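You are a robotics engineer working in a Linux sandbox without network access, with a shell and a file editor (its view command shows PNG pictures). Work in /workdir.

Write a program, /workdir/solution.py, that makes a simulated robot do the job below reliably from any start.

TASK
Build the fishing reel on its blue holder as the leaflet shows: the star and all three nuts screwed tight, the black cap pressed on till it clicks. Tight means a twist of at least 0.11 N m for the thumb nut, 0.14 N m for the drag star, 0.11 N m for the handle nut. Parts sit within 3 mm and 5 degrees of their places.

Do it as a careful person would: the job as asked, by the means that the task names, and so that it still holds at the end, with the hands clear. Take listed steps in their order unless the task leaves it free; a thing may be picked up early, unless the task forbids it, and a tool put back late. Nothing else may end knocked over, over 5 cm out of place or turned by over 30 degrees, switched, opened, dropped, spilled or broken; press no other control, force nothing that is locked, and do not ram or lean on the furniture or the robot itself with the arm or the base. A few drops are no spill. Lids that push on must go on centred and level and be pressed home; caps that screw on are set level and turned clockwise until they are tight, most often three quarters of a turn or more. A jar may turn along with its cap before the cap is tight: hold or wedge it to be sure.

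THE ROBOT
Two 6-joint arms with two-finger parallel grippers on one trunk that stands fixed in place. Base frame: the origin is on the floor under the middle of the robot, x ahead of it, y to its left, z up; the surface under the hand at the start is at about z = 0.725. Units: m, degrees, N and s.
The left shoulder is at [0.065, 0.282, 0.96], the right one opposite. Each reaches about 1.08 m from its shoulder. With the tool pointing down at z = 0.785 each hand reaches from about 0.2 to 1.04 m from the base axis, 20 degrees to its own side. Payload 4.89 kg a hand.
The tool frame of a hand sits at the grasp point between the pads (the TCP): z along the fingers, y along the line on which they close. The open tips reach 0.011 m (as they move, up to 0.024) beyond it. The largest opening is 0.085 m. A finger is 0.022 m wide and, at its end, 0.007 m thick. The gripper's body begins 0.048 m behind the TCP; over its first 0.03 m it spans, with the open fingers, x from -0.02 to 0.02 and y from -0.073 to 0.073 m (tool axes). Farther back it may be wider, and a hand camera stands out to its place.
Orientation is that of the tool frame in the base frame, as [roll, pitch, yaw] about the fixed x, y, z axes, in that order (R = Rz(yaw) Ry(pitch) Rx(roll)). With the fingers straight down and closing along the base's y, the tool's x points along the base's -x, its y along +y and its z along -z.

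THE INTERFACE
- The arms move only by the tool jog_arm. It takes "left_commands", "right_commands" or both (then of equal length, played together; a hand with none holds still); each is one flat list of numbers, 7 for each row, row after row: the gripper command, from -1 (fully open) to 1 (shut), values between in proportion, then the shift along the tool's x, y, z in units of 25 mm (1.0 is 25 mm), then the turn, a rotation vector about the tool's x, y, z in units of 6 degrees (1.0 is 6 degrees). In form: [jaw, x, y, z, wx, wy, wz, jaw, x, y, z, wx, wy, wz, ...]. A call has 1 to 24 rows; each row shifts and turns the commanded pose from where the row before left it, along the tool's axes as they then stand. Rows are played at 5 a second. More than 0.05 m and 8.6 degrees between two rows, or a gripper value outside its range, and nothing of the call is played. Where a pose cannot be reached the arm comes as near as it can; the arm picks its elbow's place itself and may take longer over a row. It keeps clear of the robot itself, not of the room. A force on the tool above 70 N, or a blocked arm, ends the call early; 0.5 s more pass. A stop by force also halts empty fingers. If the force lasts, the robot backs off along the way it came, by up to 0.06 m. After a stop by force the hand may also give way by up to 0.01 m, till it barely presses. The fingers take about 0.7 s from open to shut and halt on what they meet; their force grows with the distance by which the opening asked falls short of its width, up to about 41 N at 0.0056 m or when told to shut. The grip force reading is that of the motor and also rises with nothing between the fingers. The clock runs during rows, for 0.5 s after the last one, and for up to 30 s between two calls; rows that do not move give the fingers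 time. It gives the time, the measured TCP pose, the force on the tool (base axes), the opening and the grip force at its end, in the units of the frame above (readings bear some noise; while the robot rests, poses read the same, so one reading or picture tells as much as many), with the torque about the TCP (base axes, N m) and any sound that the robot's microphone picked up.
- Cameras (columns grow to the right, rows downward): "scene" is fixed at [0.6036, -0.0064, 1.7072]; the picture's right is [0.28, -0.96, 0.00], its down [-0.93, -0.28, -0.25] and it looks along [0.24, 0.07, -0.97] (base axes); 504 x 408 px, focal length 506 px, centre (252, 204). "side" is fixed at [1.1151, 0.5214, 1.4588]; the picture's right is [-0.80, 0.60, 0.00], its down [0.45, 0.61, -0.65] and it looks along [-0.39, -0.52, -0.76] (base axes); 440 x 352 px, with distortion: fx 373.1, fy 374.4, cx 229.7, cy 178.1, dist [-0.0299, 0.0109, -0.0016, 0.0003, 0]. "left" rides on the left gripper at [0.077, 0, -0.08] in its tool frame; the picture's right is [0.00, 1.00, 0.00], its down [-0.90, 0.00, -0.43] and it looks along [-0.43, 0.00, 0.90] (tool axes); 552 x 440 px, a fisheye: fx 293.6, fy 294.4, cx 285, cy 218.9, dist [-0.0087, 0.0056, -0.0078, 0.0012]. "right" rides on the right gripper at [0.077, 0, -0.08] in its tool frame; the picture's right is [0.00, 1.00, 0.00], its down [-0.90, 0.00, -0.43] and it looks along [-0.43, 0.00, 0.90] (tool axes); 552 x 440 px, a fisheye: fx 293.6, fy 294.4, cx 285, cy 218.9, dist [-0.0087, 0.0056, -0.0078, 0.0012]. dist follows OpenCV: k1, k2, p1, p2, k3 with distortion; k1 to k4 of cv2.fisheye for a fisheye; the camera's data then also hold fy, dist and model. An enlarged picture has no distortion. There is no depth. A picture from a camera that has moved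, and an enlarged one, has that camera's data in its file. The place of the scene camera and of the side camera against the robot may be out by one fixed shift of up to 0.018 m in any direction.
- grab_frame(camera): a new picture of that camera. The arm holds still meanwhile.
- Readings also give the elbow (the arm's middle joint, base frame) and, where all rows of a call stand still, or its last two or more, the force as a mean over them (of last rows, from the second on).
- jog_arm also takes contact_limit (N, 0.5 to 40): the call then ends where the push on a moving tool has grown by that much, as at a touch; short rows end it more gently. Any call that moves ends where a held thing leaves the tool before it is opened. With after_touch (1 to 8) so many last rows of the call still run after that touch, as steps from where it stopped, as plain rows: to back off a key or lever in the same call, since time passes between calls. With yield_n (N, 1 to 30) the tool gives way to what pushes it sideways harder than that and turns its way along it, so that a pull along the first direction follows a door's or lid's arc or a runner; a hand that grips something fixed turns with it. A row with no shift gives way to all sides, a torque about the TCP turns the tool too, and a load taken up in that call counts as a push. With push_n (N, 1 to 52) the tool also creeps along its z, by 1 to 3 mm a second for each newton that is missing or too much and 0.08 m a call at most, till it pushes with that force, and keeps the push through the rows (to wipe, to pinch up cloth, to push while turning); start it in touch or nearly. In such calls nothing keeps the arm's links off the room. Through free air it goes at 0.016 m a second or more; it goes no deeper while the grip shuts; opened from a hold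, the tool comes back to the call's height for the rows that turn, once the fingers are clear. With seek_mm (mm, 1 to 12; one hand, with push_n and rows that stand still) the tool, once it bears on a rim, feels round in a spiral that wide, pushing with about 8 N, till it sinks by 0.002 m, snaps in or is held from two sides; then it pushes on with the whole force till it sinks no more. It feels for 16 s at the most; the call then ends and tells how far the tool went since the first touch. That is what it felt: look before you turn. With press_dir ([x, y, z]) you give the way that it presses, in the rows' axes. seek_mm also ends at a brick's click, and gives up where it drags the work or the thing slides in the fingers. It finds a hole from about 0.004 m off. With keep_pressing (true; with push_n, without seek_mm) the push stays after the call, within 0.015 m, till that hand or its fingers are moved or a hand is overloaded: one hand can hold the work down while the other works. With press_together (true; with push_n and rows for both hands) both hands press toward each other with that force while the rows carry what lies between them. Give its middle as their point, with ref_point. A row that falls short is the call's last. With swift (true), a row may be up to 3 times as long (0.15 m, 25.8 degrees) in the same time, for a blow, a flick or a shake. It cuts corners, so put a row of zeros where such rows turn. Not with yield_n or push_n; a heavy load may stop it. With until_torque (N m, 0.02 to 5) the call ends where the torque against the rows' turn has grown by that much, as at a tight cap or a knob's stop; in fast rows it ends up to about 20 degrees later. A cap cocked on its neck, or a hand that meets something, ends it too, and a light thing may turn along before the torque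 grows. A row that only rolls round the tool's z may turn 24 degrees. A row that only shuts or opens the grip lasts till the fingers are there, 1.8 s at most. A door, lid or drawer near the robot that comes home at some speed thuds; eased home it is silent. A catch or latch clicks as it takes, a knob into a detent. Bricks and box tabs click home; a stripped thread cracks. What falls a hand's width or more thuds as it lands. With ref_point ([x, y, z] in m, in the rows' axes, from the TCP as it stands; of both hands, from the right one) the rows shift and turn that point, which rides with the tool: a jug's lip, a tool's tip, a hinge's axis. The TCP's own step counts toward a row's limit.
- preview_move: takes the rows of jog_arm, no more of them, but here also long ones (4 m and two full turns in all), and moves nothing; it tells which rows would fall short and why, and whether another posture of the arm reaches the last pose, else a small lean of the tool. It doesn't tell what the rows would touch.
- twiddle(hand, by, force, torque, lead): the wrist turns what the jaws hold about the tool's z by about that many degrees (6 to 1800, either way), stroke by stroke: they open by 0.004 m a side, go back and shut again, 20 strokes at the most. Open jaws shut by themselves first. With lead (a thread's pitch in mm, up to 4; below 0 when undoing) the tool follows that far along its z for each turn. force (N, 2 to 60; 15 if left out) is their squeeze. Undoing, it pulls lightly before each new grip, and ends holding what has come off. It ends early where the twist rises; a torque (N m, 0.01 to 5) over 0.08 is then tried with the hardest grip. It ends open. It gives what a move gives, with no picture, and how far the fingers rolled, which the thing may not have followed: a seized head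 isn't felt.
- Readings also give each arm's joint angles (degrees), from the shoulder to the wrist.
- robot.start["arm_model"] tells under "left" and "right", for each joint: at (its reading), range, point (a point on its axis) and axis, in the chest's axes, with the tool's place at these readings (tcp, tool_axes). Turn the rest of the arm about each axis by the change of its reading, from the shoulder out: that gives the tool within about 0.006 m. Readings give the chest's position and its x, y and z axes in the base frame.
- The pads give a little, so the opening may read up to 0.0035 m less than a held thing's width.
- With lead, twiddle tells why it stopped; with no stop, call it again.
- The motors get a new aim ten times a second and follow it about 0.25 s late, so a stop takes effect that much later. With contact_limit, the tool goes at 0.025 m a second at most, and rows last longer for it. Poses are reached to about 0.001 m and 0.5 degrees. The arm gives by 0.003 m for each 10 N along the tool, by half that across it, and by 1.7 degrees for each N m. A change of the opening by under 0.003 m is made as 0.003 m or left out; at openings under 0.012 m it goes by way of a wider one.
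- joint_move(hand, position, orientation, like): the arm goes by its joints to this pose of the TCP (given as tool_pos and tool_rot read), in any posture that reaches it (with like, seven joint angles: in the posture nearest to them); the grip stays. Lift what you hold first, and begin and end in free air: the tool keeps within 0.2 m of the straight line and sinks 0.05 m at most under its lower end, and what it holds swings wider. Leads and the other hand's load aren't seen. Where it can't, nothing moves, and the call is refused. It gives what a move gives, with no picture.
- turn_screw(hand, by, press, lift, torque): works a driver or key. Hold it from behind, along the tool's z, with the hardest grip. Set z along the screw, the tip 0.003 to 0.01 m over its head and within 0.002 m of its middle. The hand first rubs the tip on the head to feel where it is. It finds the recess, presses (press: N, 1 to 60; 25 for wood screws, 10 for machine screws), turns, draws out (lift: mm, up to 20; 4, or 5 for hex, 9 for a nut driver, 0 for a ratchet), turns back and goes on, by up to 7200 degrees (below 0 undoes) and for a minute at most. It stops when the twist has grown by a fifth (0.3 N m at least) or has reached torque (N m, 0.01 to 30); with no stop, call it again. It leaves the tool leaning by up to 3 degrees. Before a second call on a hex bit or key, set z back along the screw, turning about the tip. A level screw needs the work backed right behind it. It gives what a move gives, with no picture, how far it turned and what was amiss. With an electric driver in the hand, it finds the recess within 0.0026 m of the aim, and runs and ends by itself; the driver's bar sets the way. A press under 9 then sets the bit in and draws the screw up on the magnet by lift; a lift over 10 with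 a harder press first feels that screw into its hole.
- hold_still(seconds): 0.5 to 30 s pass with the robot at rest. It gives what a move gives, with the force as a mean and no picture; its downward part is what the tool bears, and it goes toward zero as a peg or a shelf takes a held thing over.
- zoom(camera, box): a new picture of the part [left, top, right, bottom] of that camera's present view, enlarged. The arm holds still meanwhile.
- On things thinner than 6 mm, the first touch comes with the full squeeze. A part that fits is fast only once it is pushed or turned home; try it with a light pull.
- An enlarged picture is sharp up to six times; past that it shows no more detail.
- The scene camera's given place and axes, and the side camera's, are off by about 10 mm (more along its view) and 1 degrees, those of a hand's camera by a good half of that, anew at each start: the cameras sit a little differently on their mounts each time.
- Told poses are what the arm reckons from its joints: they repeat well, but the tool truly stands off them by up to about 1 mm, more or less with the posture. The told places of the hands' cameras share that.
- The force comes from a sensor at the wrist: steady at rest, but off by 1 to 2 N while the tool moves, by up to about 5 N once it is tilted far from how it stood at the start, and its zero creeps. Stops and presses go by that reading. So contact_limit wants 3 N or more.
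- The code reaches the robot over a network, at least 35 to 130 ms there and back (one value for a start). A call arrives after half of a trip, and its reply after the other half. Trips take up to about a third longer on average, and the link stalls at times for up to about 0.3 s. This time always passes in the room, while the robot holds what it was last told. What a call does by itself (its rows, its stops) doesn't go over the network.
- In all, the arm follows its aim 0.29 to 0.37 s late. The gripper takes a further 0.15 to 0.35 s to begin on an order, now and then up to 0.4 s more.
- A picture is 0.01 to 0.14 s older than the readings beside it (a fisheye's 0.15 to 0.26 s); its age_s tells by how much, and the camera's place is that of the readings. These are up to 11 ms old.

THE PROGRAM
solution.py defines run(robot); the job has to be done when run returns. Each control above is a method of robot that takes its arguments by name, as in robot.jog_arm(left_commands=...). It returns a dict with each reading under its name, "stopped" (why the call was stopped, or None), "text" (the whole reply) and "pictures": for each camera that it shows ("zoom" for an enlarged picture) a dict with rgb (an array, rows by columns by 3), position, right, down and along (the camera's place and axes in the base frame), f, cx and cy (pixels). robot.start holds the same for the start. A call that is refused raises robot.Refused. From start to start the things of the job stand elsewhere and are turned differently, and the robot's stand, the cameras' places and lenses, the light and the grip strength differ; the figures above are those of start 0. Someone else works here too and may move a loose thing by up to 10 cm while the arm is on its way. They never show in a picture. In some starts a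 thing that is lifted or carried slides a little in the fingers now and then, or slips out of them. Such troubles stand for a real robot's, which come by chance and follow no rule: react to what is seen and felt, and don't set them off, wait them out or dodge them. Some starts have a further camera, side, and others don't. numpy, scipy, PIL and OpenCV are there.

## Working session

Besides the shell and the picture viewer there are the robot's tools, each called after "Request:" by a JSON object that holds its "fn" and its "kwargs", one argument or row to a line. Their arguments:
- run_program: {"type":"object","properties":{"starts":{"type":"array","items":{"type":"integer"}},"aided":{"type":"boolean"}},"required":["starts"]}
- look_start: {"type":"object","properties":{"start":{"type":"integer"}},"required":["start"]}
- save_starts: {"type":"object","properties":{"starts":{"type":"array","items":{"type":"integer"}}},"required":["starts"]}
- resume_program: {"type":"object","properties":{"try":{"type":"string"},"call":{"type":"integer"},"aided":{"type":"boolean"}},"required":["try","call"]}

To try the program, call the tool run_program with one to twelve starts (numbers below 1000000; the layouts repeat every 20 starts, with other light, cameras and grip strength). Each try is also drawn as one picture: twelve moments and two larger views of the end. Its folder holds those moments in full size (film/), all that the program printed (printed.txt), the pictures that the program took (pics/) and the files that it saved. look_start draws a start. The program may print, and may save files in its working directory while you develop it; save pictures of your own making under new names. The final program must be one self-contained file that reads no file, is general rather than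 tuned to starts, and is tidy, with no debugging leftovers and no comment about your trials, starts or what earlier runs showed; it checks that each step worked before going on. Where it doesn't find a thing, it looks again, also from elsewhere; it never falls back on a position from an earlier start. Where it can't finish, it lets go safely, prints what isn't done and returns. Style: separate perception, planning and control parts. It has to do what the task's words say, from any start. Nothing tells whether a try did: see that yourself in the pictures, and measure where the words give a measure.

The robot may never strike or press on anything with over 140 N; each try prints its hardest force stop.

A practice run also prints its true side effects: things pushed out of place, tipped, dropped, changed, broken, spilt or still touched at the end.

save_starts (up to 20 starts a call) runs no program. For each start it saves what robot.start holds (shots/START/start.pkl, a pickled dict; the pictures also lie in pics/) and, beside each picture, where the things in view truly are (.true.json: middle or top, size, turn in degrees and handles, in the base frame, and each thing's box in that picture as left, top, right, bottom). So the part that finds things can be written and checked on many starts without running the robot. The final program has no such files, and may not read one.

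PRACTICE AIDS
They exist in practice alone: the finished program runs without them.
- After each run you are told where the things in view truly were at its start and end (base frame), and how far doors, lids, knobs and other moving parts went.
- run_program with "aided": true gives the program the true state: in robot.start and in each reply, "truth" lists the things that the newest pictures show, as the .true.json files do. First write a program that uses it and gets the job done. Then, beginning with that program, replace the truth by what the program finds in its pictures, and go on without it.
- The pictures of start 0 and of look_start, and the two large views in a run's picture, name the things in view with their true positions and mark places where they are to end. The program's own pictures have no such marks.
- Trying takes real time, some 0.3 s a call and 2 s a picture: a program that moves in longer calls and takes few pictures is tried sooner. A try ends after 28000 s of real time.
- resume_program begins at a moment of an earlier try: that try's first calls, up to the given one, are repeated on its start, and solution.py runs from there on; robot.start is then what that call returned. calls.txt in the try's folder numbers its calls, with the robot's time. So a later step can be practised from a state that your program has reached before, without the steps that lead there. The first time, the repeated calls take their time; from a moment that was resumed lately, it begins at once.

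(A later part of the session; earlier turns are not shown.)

View /workdir/tmp/leafrow0.png

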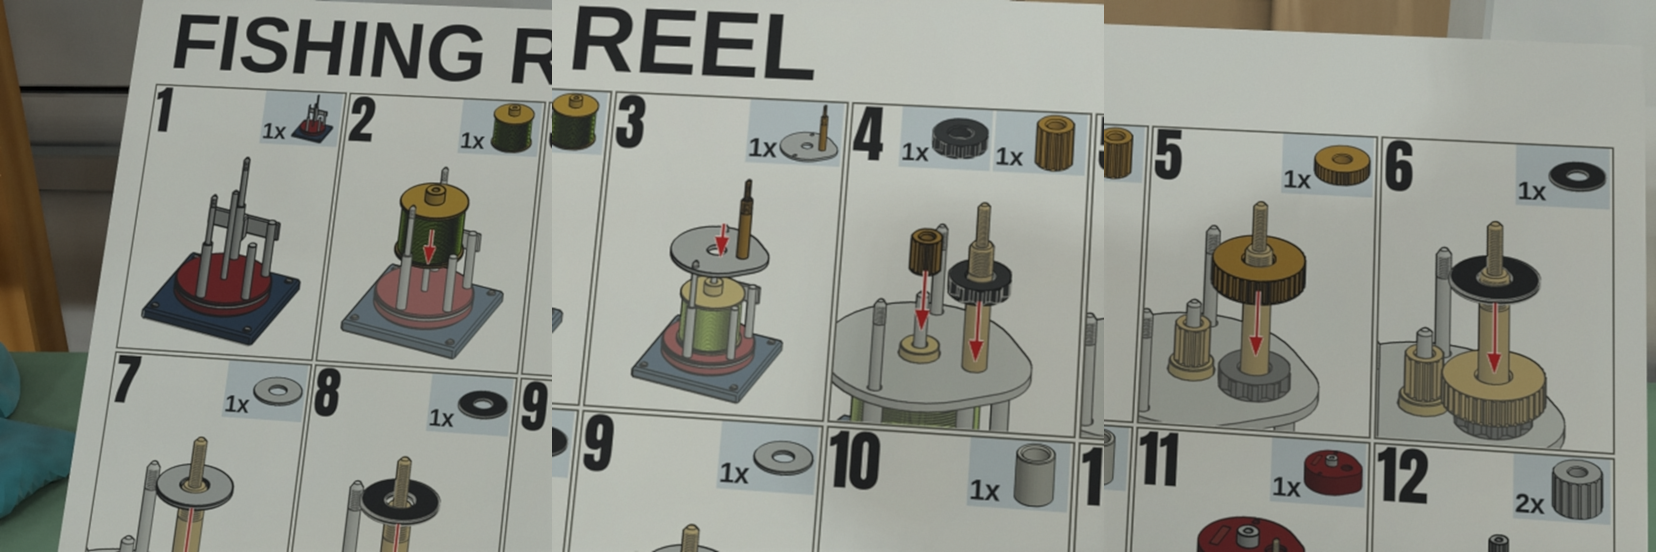

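View /workdir/tmp/leafrow1.png

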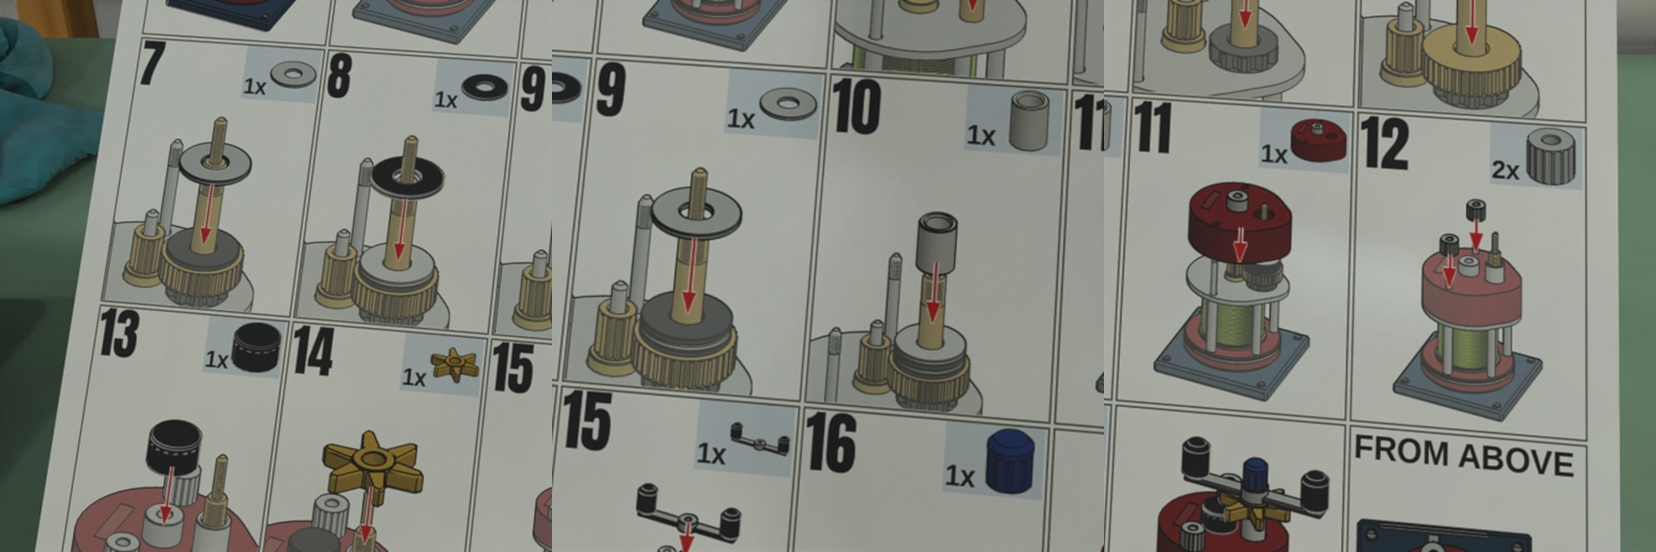

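View /workdir/tmp/leafrow2.png

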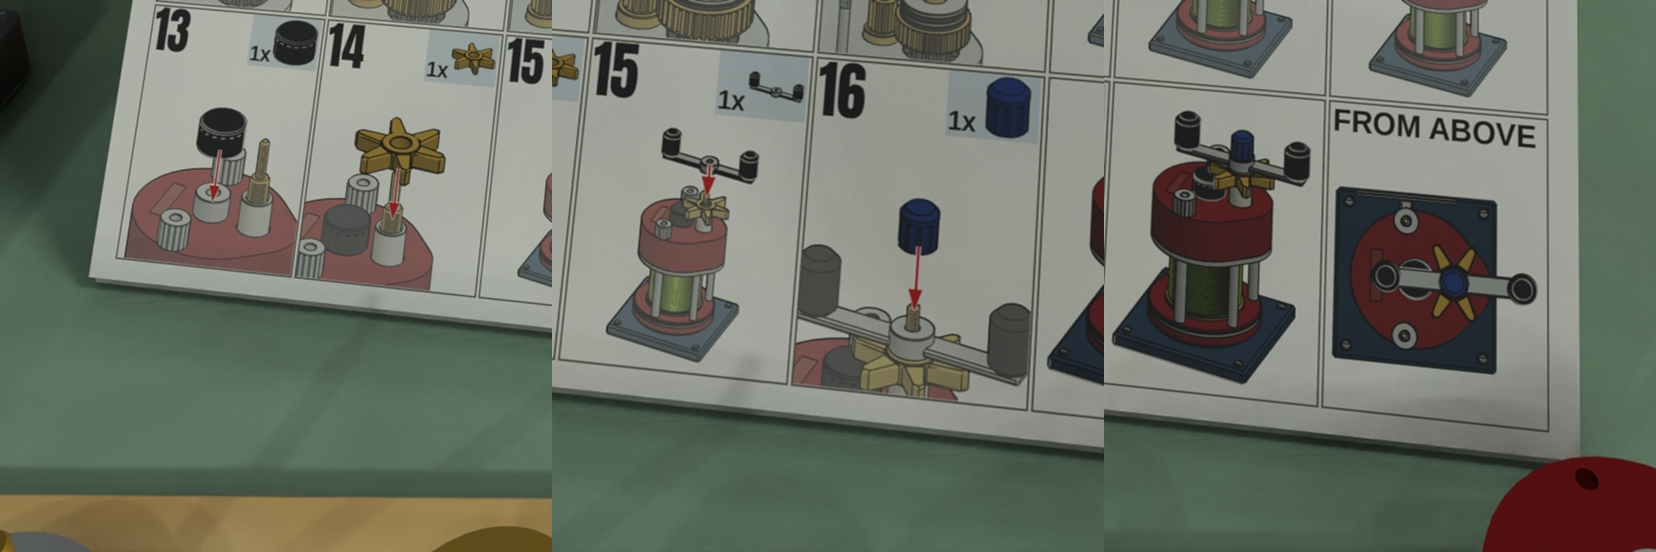

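```bash
cd /workdir; mkdir -p dev; cat > dev/explib.py <<'EOF'
import numpy as np, cv2, pickle
from scipy.spatial.transform import Rotation as Rot
CAM_P=np.array([0.077,0,-0.08])
def rpy(R): return Rot.from_matrix(R).as_euler('xyz',degrees=True).tolist()
def mat(e): return Rot.from_euler('xyz',e,degrees=True).as_matrix()
def project(p, X):
    R=np.array([p['right'],p['down'],p['along']])
    c=(np.atleast_2d(X)-p['position'])@R.T
    if p.get('model')=='fisheye':
        r=np.hypot(c[:,0],c[:,1]); th=np.arctan2(r,c[:,2]); k=p['dist']
        td=th*(1+k[0]*th**2+k[1]*th**4+k[2]*th**6+k[3]*th**8)
        s=td/np.maximum(r,1e-12)
        return np.c_[p['f']*c[:,0]*s+p['cx'],p['fy']*c[:,1]*s+p['cy']]
    return np.c_[p['f']*c[:,0]/c[:,2]+p['cx'],p['f']*c[:,1]/c[:,2]+p['cy']]
def cam_of(r,hand,ref):
    R=mat(r[hand+'_tool_rot']); P=np.array(r[hand+'_tool_pos'])
    a=np.radians(25.45)
    d=dict(ref); d['position']=P+R@CAM_P; d['right']=R@[0,1,0]; d['down']=R@[-np.cos(a),0,-np.sin(a)]; d['along']=R@[-np.sin(a),0,np.cos(a)]
    return d
def look(robot,hand,target,dist,elev,azim,size,off=0.0,name=None):
    """camera looks at target from dist, tilted elev deg from vertical, heading azim"""
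    R=mat([180,elev-25.45+off,180+azim])
    d=Rot.from_euler('z',azim,degrees=True).apply([np.sin(np.radians(elev)),0,-np.cos(np.radians(elev))])
    cp=np.array(target)-dist*d
    P=cp-R@CAM_P
    r=robot.joint_move(hand=hand,position=P.tolist(),orientation=rpy(R))
    r=robot.hold_still(seconds=0.7)
    return shoot(robot,hand,r,target,size,name)
def shoot(robot,hand,r,target,size,name=None):
    c=cam_of(r,hand,robot.start['pictures'][hand])
    u=project(c,np.array(target))[0]; h=size/2/np.linalg.norm(np.array(target)-c['position'])*c['f']
    z=robot.zoom(camera=hand,box=[int(u[0]-h),int(u[1]-h),int(u[0]+h),int(u[1]+h)])
    p=z['pictures']['zoom']
    if name:
        cv2.imwrite(name+'.png',p['rgb'][::-1,::-1,::-1]); pickle.dump(p,open(name+'.pkl','wb'))
    return p
EOF
cat > solution.py <<'EOF'
import sys; sys.path.insert(0,'/workdir/dev')
from explib import *
def run(robot):
    robot.joint_move(hand='right', position=[0.55,-0.4,1.05], orientation=[180,0,180])
    H=[0.86,0.05,0.79]
    look(robot,'left',H,0.26,0,0,0.16,name='h_top')
    look(robot,'left',H,0.28,45,0,0.17,name='h_45')
    look(robot,'left',[0.86,0.05,0.80],0.30,72,0,0.17,name='h_72')
    look(robot,'left',[0.86,0.05,0.80],0.30,60,-70,0.17,name='h_side')
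    look(robot,'left',[0.9,0.291,0.76],0.24,0,0,0.11,name='plate_top')
    look(robot,'left',[0.9,0.291,0.785],0.27,70,0,0.11,name='plate_70')
    look(robot,'left',[0.894,0.156,0.765],0.24,60,0,0.09,name='spool_60')
    look(robot,'left',[0.81,0.267,0.745],0.2,0,0,0.125,name='gear_top')
    look(robot,'left',[0.77,0.28,0.745],0.24,65,0,0.125,name='gear_65')
    look(robot,'left',[0.75,0.165,0.745],0.2,0,0,0.11,name='wash_top')
    look(robot,'left',[0.75,0.165,0.745],0.24,65,0,0.11,name='wash_65')
    look(robot,'left',[0.778,0.02,0.745],0.2,45,0,0.11,name='pin_45')
    robot.joint_move(hand='left', position=[0.6,0.4,1.05], orientation=[180,0,180])
    look(robot,'right',[0.926,-0.067,0.765],0.24,0,0,0.11,name='cover_top')
    look(robot,'right',[0.926,-0.067,0.76],0.26,60,0,0.11,name='cover_60')
    look(robot,'right',[0.884,-0.246,0.75],0.22,0,0,0.12,name='crank_top')
    look(robot,'right',[0.884,-0.246,0.75],0.24,60,40,0.12,name='crank_60')
    look(robot,'right',[0.80,-0.175,0.745],0.2,0,0,0.11,name='star_top')
    look(robot,'right',[0.78,-0.16,0.745],0.24,60,0,0.15,name='star_60')
EOF
```

```text
(no output)
```

Request:
{"fn": "run_program", "kwargs": {
  "starts": [0]
}}

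```text
start 0: the program crashed; ended at 2 s after 2 calls; force stops 0; side effects: none; picture: runs/005_start0/film.png
truly, at the start (base frame, m): braid spool middle [0.894, 0.156, 0.765], turned -5.0 degrees; drive plate middle [0.9, 0.291, 0.786], turned -90.0 degrees; pinion middle [0.765, 0.06, 0.744], turned 80.0 degrees; ratchet wheel middle [0.81, 0.23, 0.745], turned -90.0 degrees; main gear middle [0.81, 0.305, 0.747], turned -90.0 degrees; carbon washer middle [0.73, 0.32, 0.746], turned -90.0 degrees; steel washer middle [0.73, 0.196, 0.746], turned -90.0 degrees; carbon washer middle [0.73, 0.258, 0.746], turned -90.0 degrees; steel washer middle [0.73, 0.134, 0.746], turned -90.0 degrees; spacer sleeve middle [0.77, 0.186, 0.747], turned -81.0 degrees; side cover middle [0.926, -0.067, 0.757], turned 107.0 degrees; crank handle middle [0.884, -0.246, 0.751], turned 152.0 degrees; thumb nut middle [0.79, -0.023, 0.743], turned 28.0 degrees; thumb nut middle [0.839, 0.14, 0.743], turned 156.0 degrees; spool cap middle [0.78, -0.212, 0.744], turned 10.0 degrees; drag star middle [0.81, -0.155, 0.746], turned -90.0 degrees
truly, at the end (base frame, m): braid spool middle [0.894, 0.156, 0.765], turned -5.0 degrees; drive plate middle [0.9, 0.291, 0.786], turned -90.0 degrees; pinion middle [0.765, 0.06, 0.744], turned 80.0 degrees; ratchet wheel middle [0.81, 0.23, 0.745], turned -90.0 degrees; main gear middle [0.81, 0.305, 0.747], turned -90.0 degrees; carbon washer middle [0.73, 0.32, 0.746], turned -90.0 degrees; steel washer middle [0.73, 0.196, 0.746], turned -90.0 degrees; carbon washer middle [0.73, 0.258, 0.746], turned -90.0 degrees; steel washer middle [0.73, 0.134, 0.746], turned -90.0 degrees; spacer sleeve middle [0.77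, 0.186, 0.747], turned -81.0 degrees; side cover middle [0.926, -0.067, 0.757], turned 107.0 degrees; crank handle middle [0.884, -0.246, 0.751], turned 152.0 degrees; thumb nut middle [0.79, -0.023, 0.743], turned 28.0 degrees; thumb nut middle [0.839, 0.14, 0.743], turned 156.0 degrees; spool cap middle [0.78, -0.212, 0.744], turned 10.0 degrees; drag star middle [0.81, -0.155, 0.746], turned -90.0 degrees
Traceback (most recent call last):
  File "solution.py", line 6, in run
    look(robot,'left',H,0.26,0,0,0.16,name='h_top')
    ~~~~^^^^^^^^^^^^^^^^^^^^^^^^^^^^^^^^^^^^^^^^^^^
  File "/workdir/dev/explib.py", line 26, in look
    r=robot.joint_move(hand=hand,position=P.tolist(),orientation=rpy(R))
Refused: it found no way there; nothing moved
```

```bash
cd /workdir; cat >> dev/explib.py <<'EOF'
def trylook(robot,*a,**k):
    try: return look(robot,*a,**k)
    except robot.Refused as e: print('refused',k.get('name'),e)
EOF
cat > solution.py <<'EOF'
import sys; sys.path.insert(0,'/workdir/dev')
from explib import *
def run(robot):
    look=trylook
    robot.joint_move(hand='right', position=[0.55,-0.4,1.05], orientation=[180,0,180])
    H=[0.84,0.05,0.79]
    look(robot,'left',H,0.26,15,-25,0.16,name='h_top')
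    look(robot,'left',H,0.28,45,0,0.17,name='h_45')
    look(robot,'left',[0.84,0.05,0.80],0.30,72,0,0.17,name='h_72')
    look(robot,'left',[0.84,0.05,0.80],0.30,60,-70,0.17,name='h_side')
    look(robot,'left',[0.9,0.291,0.76],0.24,20,0,0.11,name='plate_top')
    look(robot,'left',[0.9,0.291,0.785],0.27,70,0,0.11,name='plate_70')
    look(robot,'left',[0.894,0.156,0.765],0.24,60,0,0.09,name='spool_60')
    look(robot,'left',[0.81,0.267,0.745],0.2,10,0,0.125,name='gear_top')
    look(robot,'left',[0.77,0.28,0.745],0.24,65,0,0.125,name='gear_65')
    look(robot,'left',[0.75,0.165,0.745],0.2,5,0,0.11,name='wash_top')
    look(robot,'left',[0.75,0.165,0.745],0.24,65,0,0.11,name='wash_65')
    look(robot,'left',[0.778,0.02,0.745],0.2,45,0,0.11,name='pin_45')
    robot.joint_move(hand='left', position=[0.6,0.4,1.05], orientation=[180,0,180])
    look(robot,'right',[0.926,-0.067,0.765],0.24,32,20,0.11,name='cover_top')
    look(robot,'right',[0.926,-0.067,0.76],0.26,60,0,0.11,name='cover_60')
    look(robot,'right',[0.884,-0.246,0.75],0.22,20,0,0.12,name='crank_top')
    look(robot,'right',[0.884,-0.246,0.75],0.24,60,40,0.12,name='crank_60')
    look(robot,'right',[0.80,-0.175,0.745],0.2,15,0,0.11,name='star_top')
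    look(robot,'right',[0.78,-0.16,0.745],0.24,60,0,0.15,name='star_60')
EOF
```

```text
(no output)
```

Request:
{"fn": "run_program", "kwargs": {
  "starts": [0]
}}

```text
start 0: the program ran to its end; ended at 68 s after 54 calls; force stops 0; side effects: none; picture: runs/006_start0/film.png
truly, at the start (base frame, m): braid spool middle [0.894, 0.156, 0.765], turned -5.0 degrees; drive plate middle [0.9, 0.291, 0.786], turned -90.0 degrees; pinion middle [0.765, 0.06, 0.744], turned 80.0 degrees; ratchet wheel middle [0.81, 0.23, 0.745], turned -90.0 degrees; main gear middle [0.81, 0.305, 0.747], turned -90.0 degrees; carbon washer middle [0.73, 0.32, 0.746], turned -90.0 degrees; steel washer middle [0.73, 0.196, 0.746], turned -90.0 degrees; carbon washer middle [0.73, 0.258, 0.746], turned -90.0 degrees; steel washer middle [0.73, 0.134, 0.746], turned -90.0 degrees; spacer sleeve middle [0.77, 0.186, 0.747], turned -81.0 degrees; side cover middle [0.926, -0.067, 0.757], turned 107.0 degrees; crank handle middle [0.884, -0.246, 0.751], turned 152.0 degrees; thumb nut middle [0.79, -0.023, 0.743], turned 28.0 degrees; thumb nut middle [0.839, 0.14, 0.743], turned 156.0 degrees; spool cap middle [0.78, -0.212, 0.744], turned 10.0 degrees; drag star middle [0.81, -0.155, 0.746], turned -90.0 degrees
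truly, at the end (base frame, m): braid spool middle [0.894, 0.156, 0.765], turned -5.0 degrees; drive plate middle [0.9, 0.291, 0.786], turned -90.0 degrees; pinion middle [0.765, 0.06, 0.744], turned 80.0 degrees; ratchet wheel middle [0.81, 0.23, 0.745], turned -90.0 degrees; main gear middle [0.81, 0.305, 0.747], turned -90.0 degrees; carbon washer middle [0.73, 0.32, 0.746], turned -90.0 degrees; steel washer middle [0.73, 0.196, 0.746], turned -90.0 degrees; carbon washer middle [0.73, 0.258, 0.746], turned -90.0 degrees; steel washer middle [0.73, 0.134, 0.746], turned -90.0 degrees; spacer sleeve middle [0.77, 0.186, 0.747], turned -81.0 degrees; side cover middle [0.926, -0.067, 0.757], turned 107.0 degrees; crank handle middle [0.884, -0.246, 0.751], turned 152.0 degrees; thumb nut middle [0.79, -0.023, 0.743], turned 28.0 degrees; thumb nut middle [0.839, 0.14, 0.743], turned 156.0 degrees; spool cap middle [0.78, -0.212, 0.744], turned 10.0 degrees; drag star middle [0.81, -0.155, 0.746], turned -90.0 degrees
refused h_top it found no way there; nothing moved
```

```bash
cd /workdir; cat > dev/mont.py <<'EOF'
import sys,cv2,numpy as np
# usage: mont.py out cols size files...
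out,cols,size=sys.argv[1],int(sys.argv[2]),int(sys.argv[3]); fs=sys.argv[4:]
ims=[]
for f in fs:
    im=cv2.imread(f)
    if im is None: im=np.zeros((size,size,3),np.uint8)
    s=size/max(im.shape[:2]); im=cv2.resize(im,None,fx=s,fy=s,interpolation=cv2.INTER_AREA if s<1 else cv2.INTER_CUBIC)
    c=np.zeros((size,size,3),np.uint8); c[:im.shape[0],:im.shape[1]]=im[:size,:size]
    cv2.putText(c,f.split('/')[-1][:-4],(3,14),0,0.5,(0,255,255),1); ims.append(c)
while len(ims)%cols: ims.append(np.zeros_like(ims[0]))
cv2.imwrite(out,np.vstack([np.hstack(ims[i:i+cols]) for i in range(0,len(ims),cols)]))
EOF
cd runs/006_start0; python3 ../../dev/mont.py /workdir/tmp/m1.png 3 552 h_45.png h_72.png h_side.png plate_top.png plate_70.png spool_60.png;  python3 ../../dev/mont.py /workdir/tmp/m2.png 3 552 gear_top.png gear_65.png wash_top.png wash_65.png pin_45.png star_60.png; python3 ../../dev/mont.py /workdir/tmp/m3.png 3 552 cover_top.png cover_60.png crank_top.png crank_60.png star_top.png
```

```text
(no output)
```

View /workdir/tmp/m1.png

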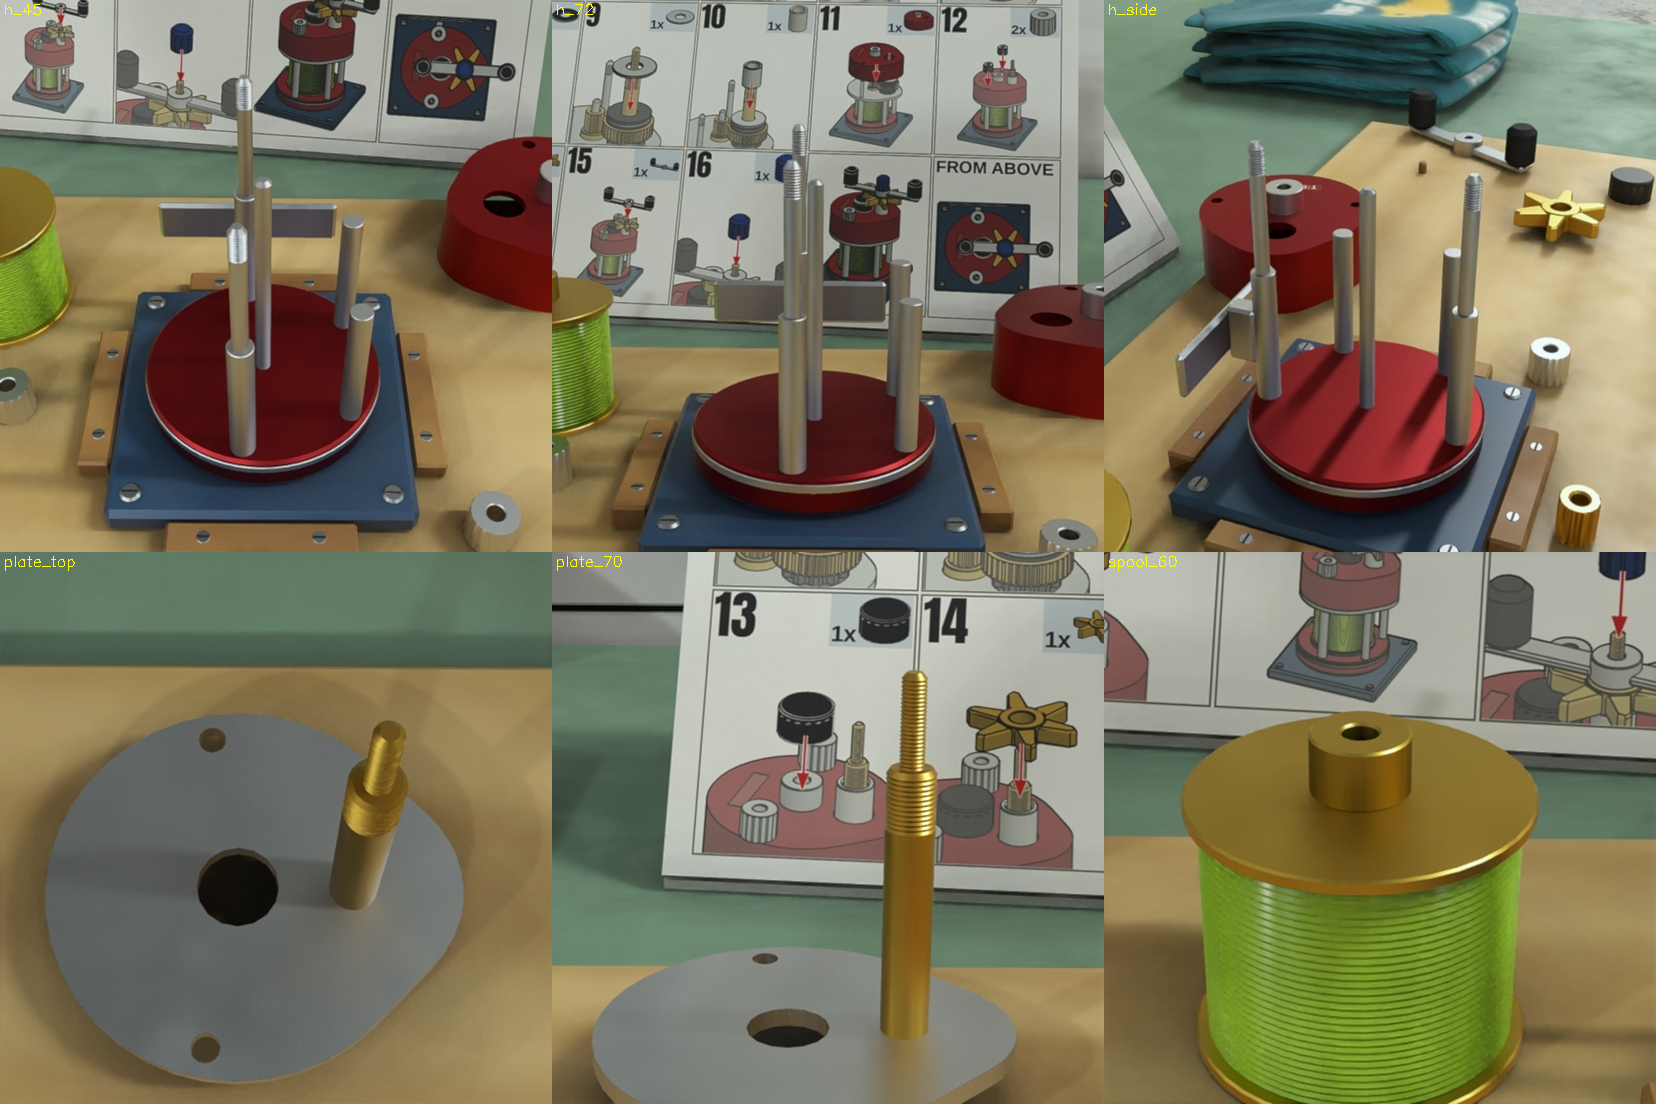

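View /workdir/tmp/m2.png

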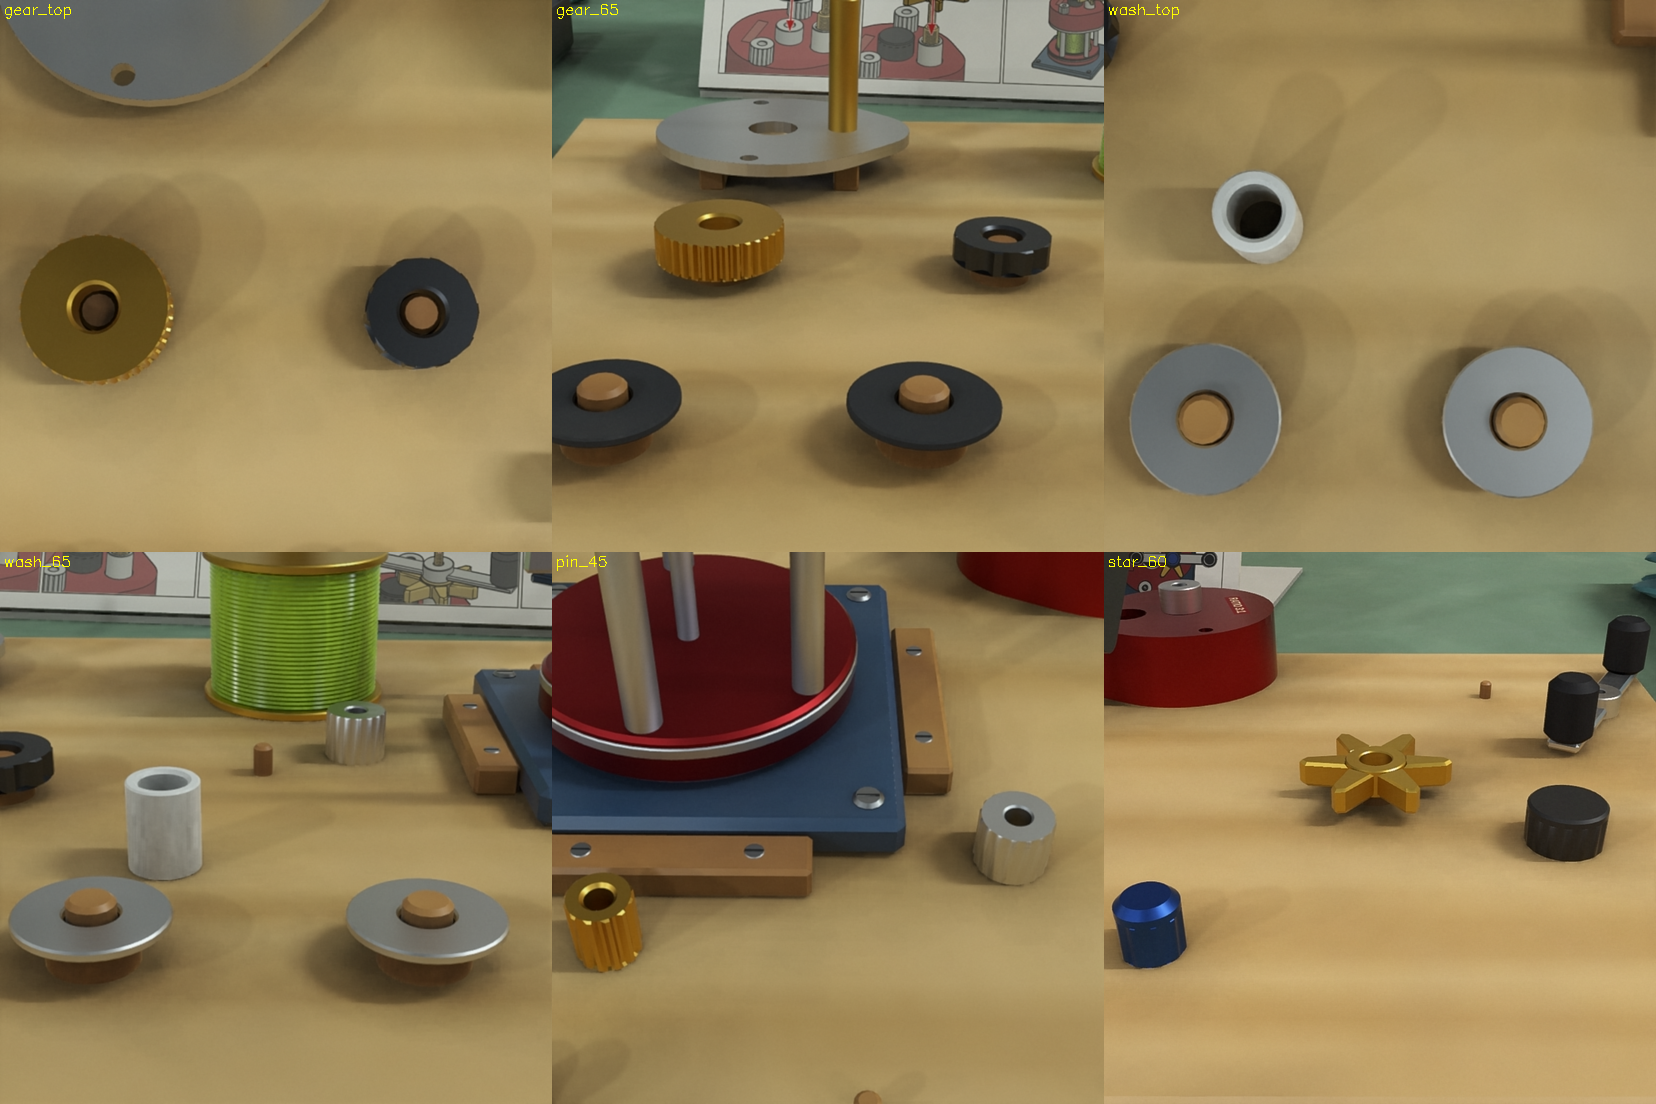

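View /workdir/tmp/m3.png

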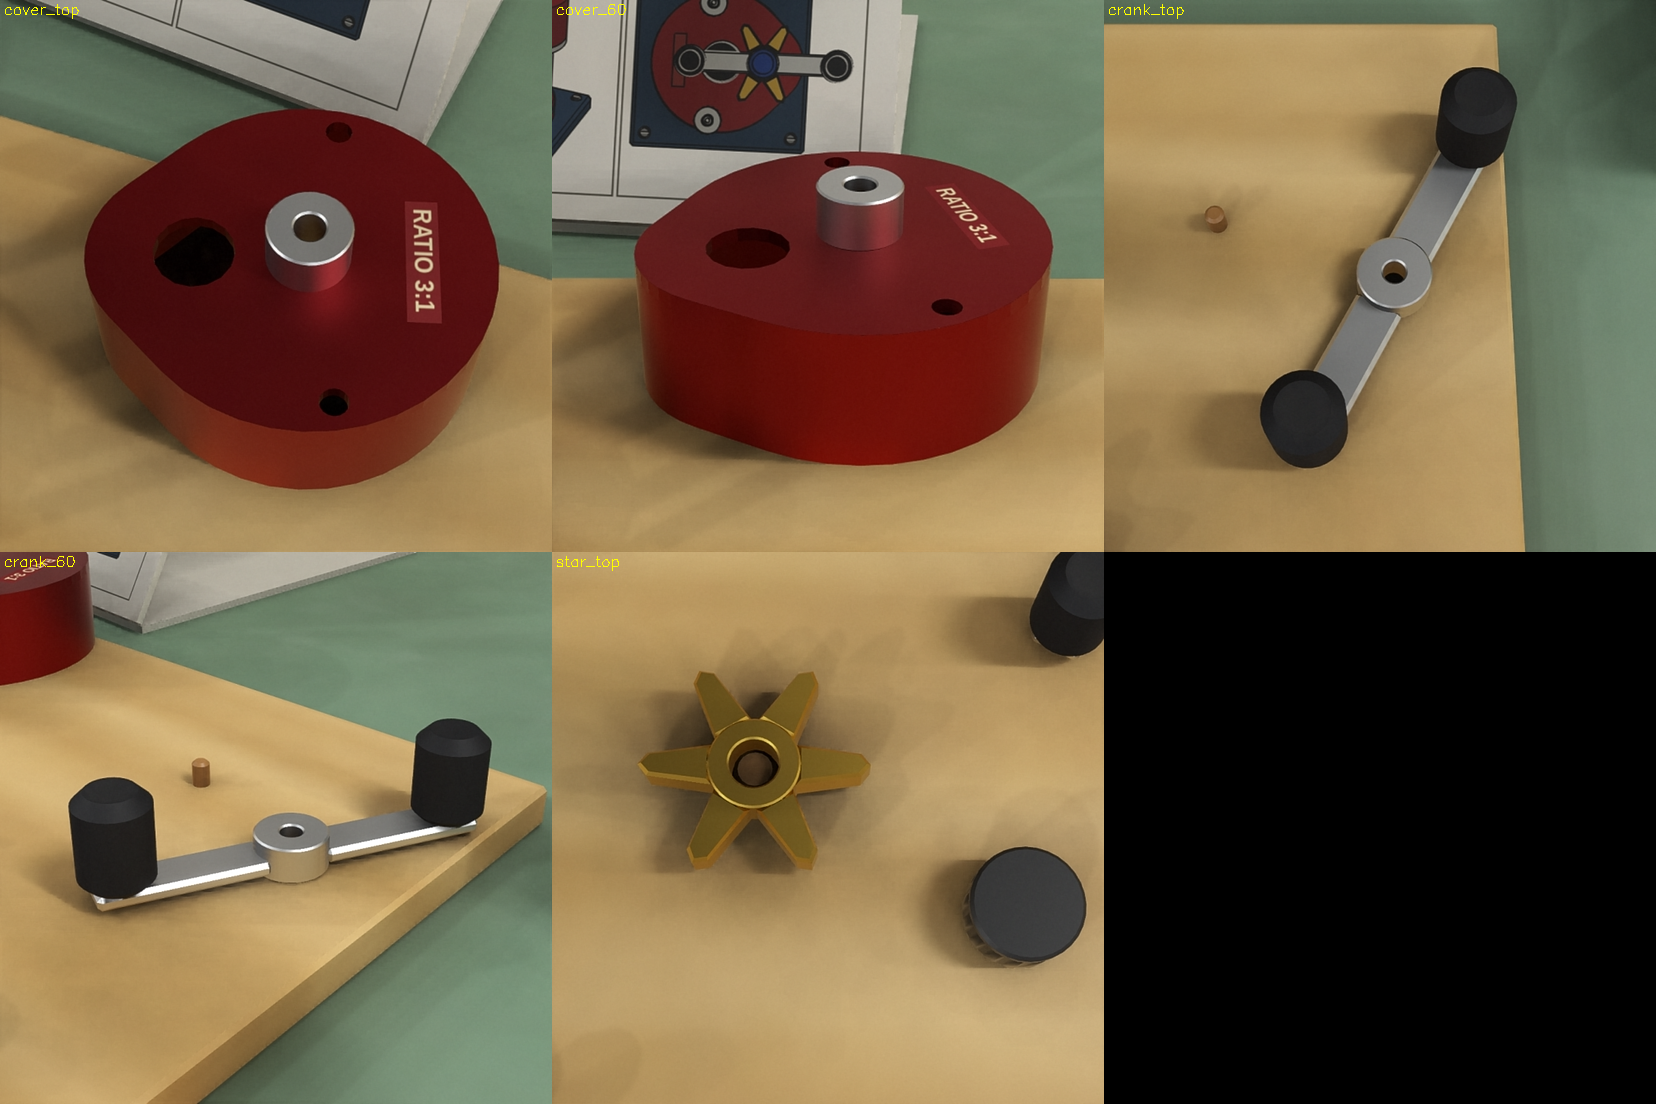

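```bash
cd /workdir; cat > dev/tri0.py <<'EOF'
import pickle,numpy as np,sys
from scipy.optimize import least_squares
from scipy.spatial.transform import Rotation as Rot
np.set_printoptions(precision=4,suppress=True)
V={n:pickle.load(open(f'/workdir/runs/006_start0/{n}.pkl','rb')) for n in ['h_45','h_72','h_side','gear_top','gear_65','wash_top','wash_65','plate_top','plate_70']}
obs={
'ctip':{'h_45':(263,180),'h_72':(263,180),'h_side':(263,188)},
'near':{'h_45':(237,225),'h_72':(240,160),'h_side':(369,174)},
'far':{'h_45':(244,77),'h_72':(247,125),'h_side':(153,142)},
'pfar':{'h_45':(352,220),'h_72':(349,263),'h_side':(238,232)},
'pnear':{'h_45':(361,311),'h_72':(359,300),'h_side':(348,252)},
'nsh':{'h_45':(240,347),'h_72':(240,315),'h_side':(361,312)},
'cbase':{'h_45':(263,365),'h_72':(262,418),'h_side':(263,405)},
'scrNL':{'h_45':(129,492),'h_72':(116,522)},
'scrNR':{'h_45':(393,492),'h_72':(403,523),'h_side':(409,392)},
'scrFL':{'h_45':(156,301),'h_side':(94,483)},
'gear':{'gear_top':(94,308),'gear_65':(167,221)},
'ratchet':{'gear_top':(423,312),'gear_65':(450,235)},
'w1':{'wash_top':(101,419),'wash_65':(91,364)},
'w2':{'wash_top':(414,422),'wash_65':(427,366)},
'sleeve':{'wash_top':(150,211),'wash_65':(163,228)},
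'pl_c':{'plate_top':(238,335),'plate_70':(236,476),'gear_65':(221,128)},
'pl_far':{'plate_top':(212,188),'plate_70':(213,406),'gear_65':(209,102)},
'pl_near':{'plate_top':(205,497),'gear_top':(122,74),'gear_65':(197,157)},
'pl_tip':{'plate_top':(389,181),'plate_70':(362,119)},
}
known={'gear':(0.81,0.305,0.752),'ratchet':(0.81,0.23,0.749),'w1':(0.73,0.196,0.747),'w2':(0.73,0.134,0.747),'sleeve':(0.77,0.186,0.757)}
names=list(obs)
def proj(p,X,d):
    R=np.array([p['right'],p['down'],p['along']]); c=R@(X-p['position'])
    c=Rot.from_rotvec(d[3:]).inv().apply(c-d[:3])
    return np.array([551-(p['f']*c[0]/c[2]+p['cx']),551-(p['f']*c[1]/c[2]+p['cy'])])
def res(x):
    r=[]
    for i,n in enumerate(names):
        X=x[6+3*i:9+3*i]
        for v,u in obs[n].items(): r+=list(proj(V[v],X,x[:6])-u)
        if n in known: r+=list((X-known[n])/0.0005)
    return np.r_[r,x[:3]/0.005,x[3:6]/0.01]
x0=np.r_[np.zeros(6),np.tile([0.83,0.1,0.78],len(names))]
s=least_squares(res,x0,x_scale=0.001)
print(s.x[:6],np.sqrt(np.mean(s.fun**2)))
for i,n in enumerate(names): print(n,s.x[6+3*i:9+3*i])
EOF
python3 dev/tri0.py
```

```text
[-0.0023  0.006   0.0071 -0.0145 -0.0045 -0.0053] 0.5325008751185281
ctip [0.8407 0.05   0.841 ]
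near [0.8074 0.0559 0.8532]
far [0.8737 0.0558 0.8532]
pfar [0.8608 0.0212 0.8091]
pnear [0.821  0.0214 0.8092]
nsh [0.807 0.056 0.809]
cbase [0.8404 0.05   0.7608]
scrNL [0.7988 0.0923 0.7475]
scrNR [0.7985 0.0081 0.7483]
scrFL [0.8829 0.092  0.7479]
gear [0.8102 0.3049 0.7519]
ratchet [0.8103 0.2299 0.7486]
w1 [0.7303 0.1959 0.7463]
w2 [0.7302 0.1338 0.7463]
sleeve [0.7705 0.1857 0.7571]
pl_c [0.9008 0.2949 0.7508]
pl_far [0.9344 0.301  0.7511]
pl_near [0.8671 0.301  0.7512]
pl_tip [0.9006 0.271  0.8262]
```

```bash
cd /workdir
cat >> dev/explib.py <<'EOF'
class Log:
    """wraps robot; keeps every reply"""
    def __init__(s,robot,verbose=False): s.r=robot; s.start=robot.start; s.Refused=robot.Refused; s.log=[]; s.verbose=verbose
    def __getattr__(s,n):
        f=getattr(s.r,n)
        def g(**k):
            r=f(**k); s.log.append((n,k,r)); return r
        return g
    def save(s,name='log.pkl'): pickle.dump(s.log,open(name,'wb'))
EOF
cat > solution.py <<'EOF'
import sys,time; sys.path.insert(0,'/workdir/dev')
from explib import *
np.set_printoptions(precision=4,suppress=True)
def run(robot):
    robot=Log(robot)
    t0=time.time()
    def show(tag,r,h='left'):
        print(tag,r['time'],r[h+'_tool_pos'],r[h+'_tool_rot'],r[h+'_wrist_force'],r[h+'_width'],r[h+'_finger_force'],r['stopped'],list(r.get('pictures',{})),round(time.time()-t0,1))
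    robot.joint_move(hand='right', position=[0.55,-0.4,1.05], orientation=[180,0,180])
    r=robot.joint_move(hand='left', position=[0.7,0.28,0.9], orientation=[180,0,180]); show('jm',r)
    r=robot.hold_still(seconds=1); show('hold',r)
    for i in range(4):
        r=robot.jog_arm(left_commands=[-1,0,0,0,0,0,0]); show('zero',r)
    print(r['text'])
    for i in range(3):
        r=robot.jog_arm(left_commands=[-1,2,0,0,0,0,0]); show('x+',r)
    r=robot.hold_still(seconds=1); show('hold',r)
    r=robot.jog_arm(left_commands=[-1,-2,0,0,0,0,0]*3); show('x-',r)
    r=robot.hold_still(seconds=1); show('hold',r)
    for i in range(5):
        r=robot.jog_arm(left_commands=[-1,0,0.008,0,0,0,0]); show('y+.2',r)
    r=robot.jog_arm(left_commands=[-1,0,0,0,0,0,4]*3); show('roll',r)
    r=robot.hold_still(seconds=1); show('hold',r)
    r=robot.jog_arm(left_commands=[-1,0,0,0,0,0,-4]*3); show('roll',r)
    r=robot.hold_still(seconds=1); show('hold',r)
    W=np.array([0.73,0.258,0.747])
    k=0
    for pitch,yaw,h in [(0,0,0.05),(0,60,0.05),(0,120,0.05),(0,-60,0.05),(0,-120,0.05),(0,0,0.12),(25,0,0.06),(25,-60,0.06),(25,60,0.06),(-20,0,0.06),(25,0,0.12)]:
        r=robot.joint_move(hand='left', position=(W+[0,0,h]).tolist(), orientation=[180,pitch,180+yaw])
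        r=robot.hold_still(seconds=1); show('cal',r)
        shoot(robot,'left',r,W,0.05,name=f'cal{k}'); k+=1
    # fingers seen by the other hand
    F=np.array([0.62,0.12,0.95])
    for yaw in (-90,0):
        r=robot.joint_move(hand='left', position=F.tolist(), orientation=[180,0,180+yaw])
        if yaw==-90:
            trylook(robot,'right',F+[0,0,0.02],0.30,88,90,0.26,name='hand_all')
        for jaw in (-1,0,0.6,1):
            r=robot.jog_arm(left_commands=[jaw,0,0,0,0,0,0]*3); show(f'jaw{jaw}',r)
            rr=robot.hold_still(seconds=0.5)
            shoot(robot,'right',rr,F+[0,0,0.02],0.16,name=f'f{yaw}_{jaw}')
            if yaw==0: robot.grab_frame(camera='left')
    robot.save()
EOF
```

```text
(no output)
```

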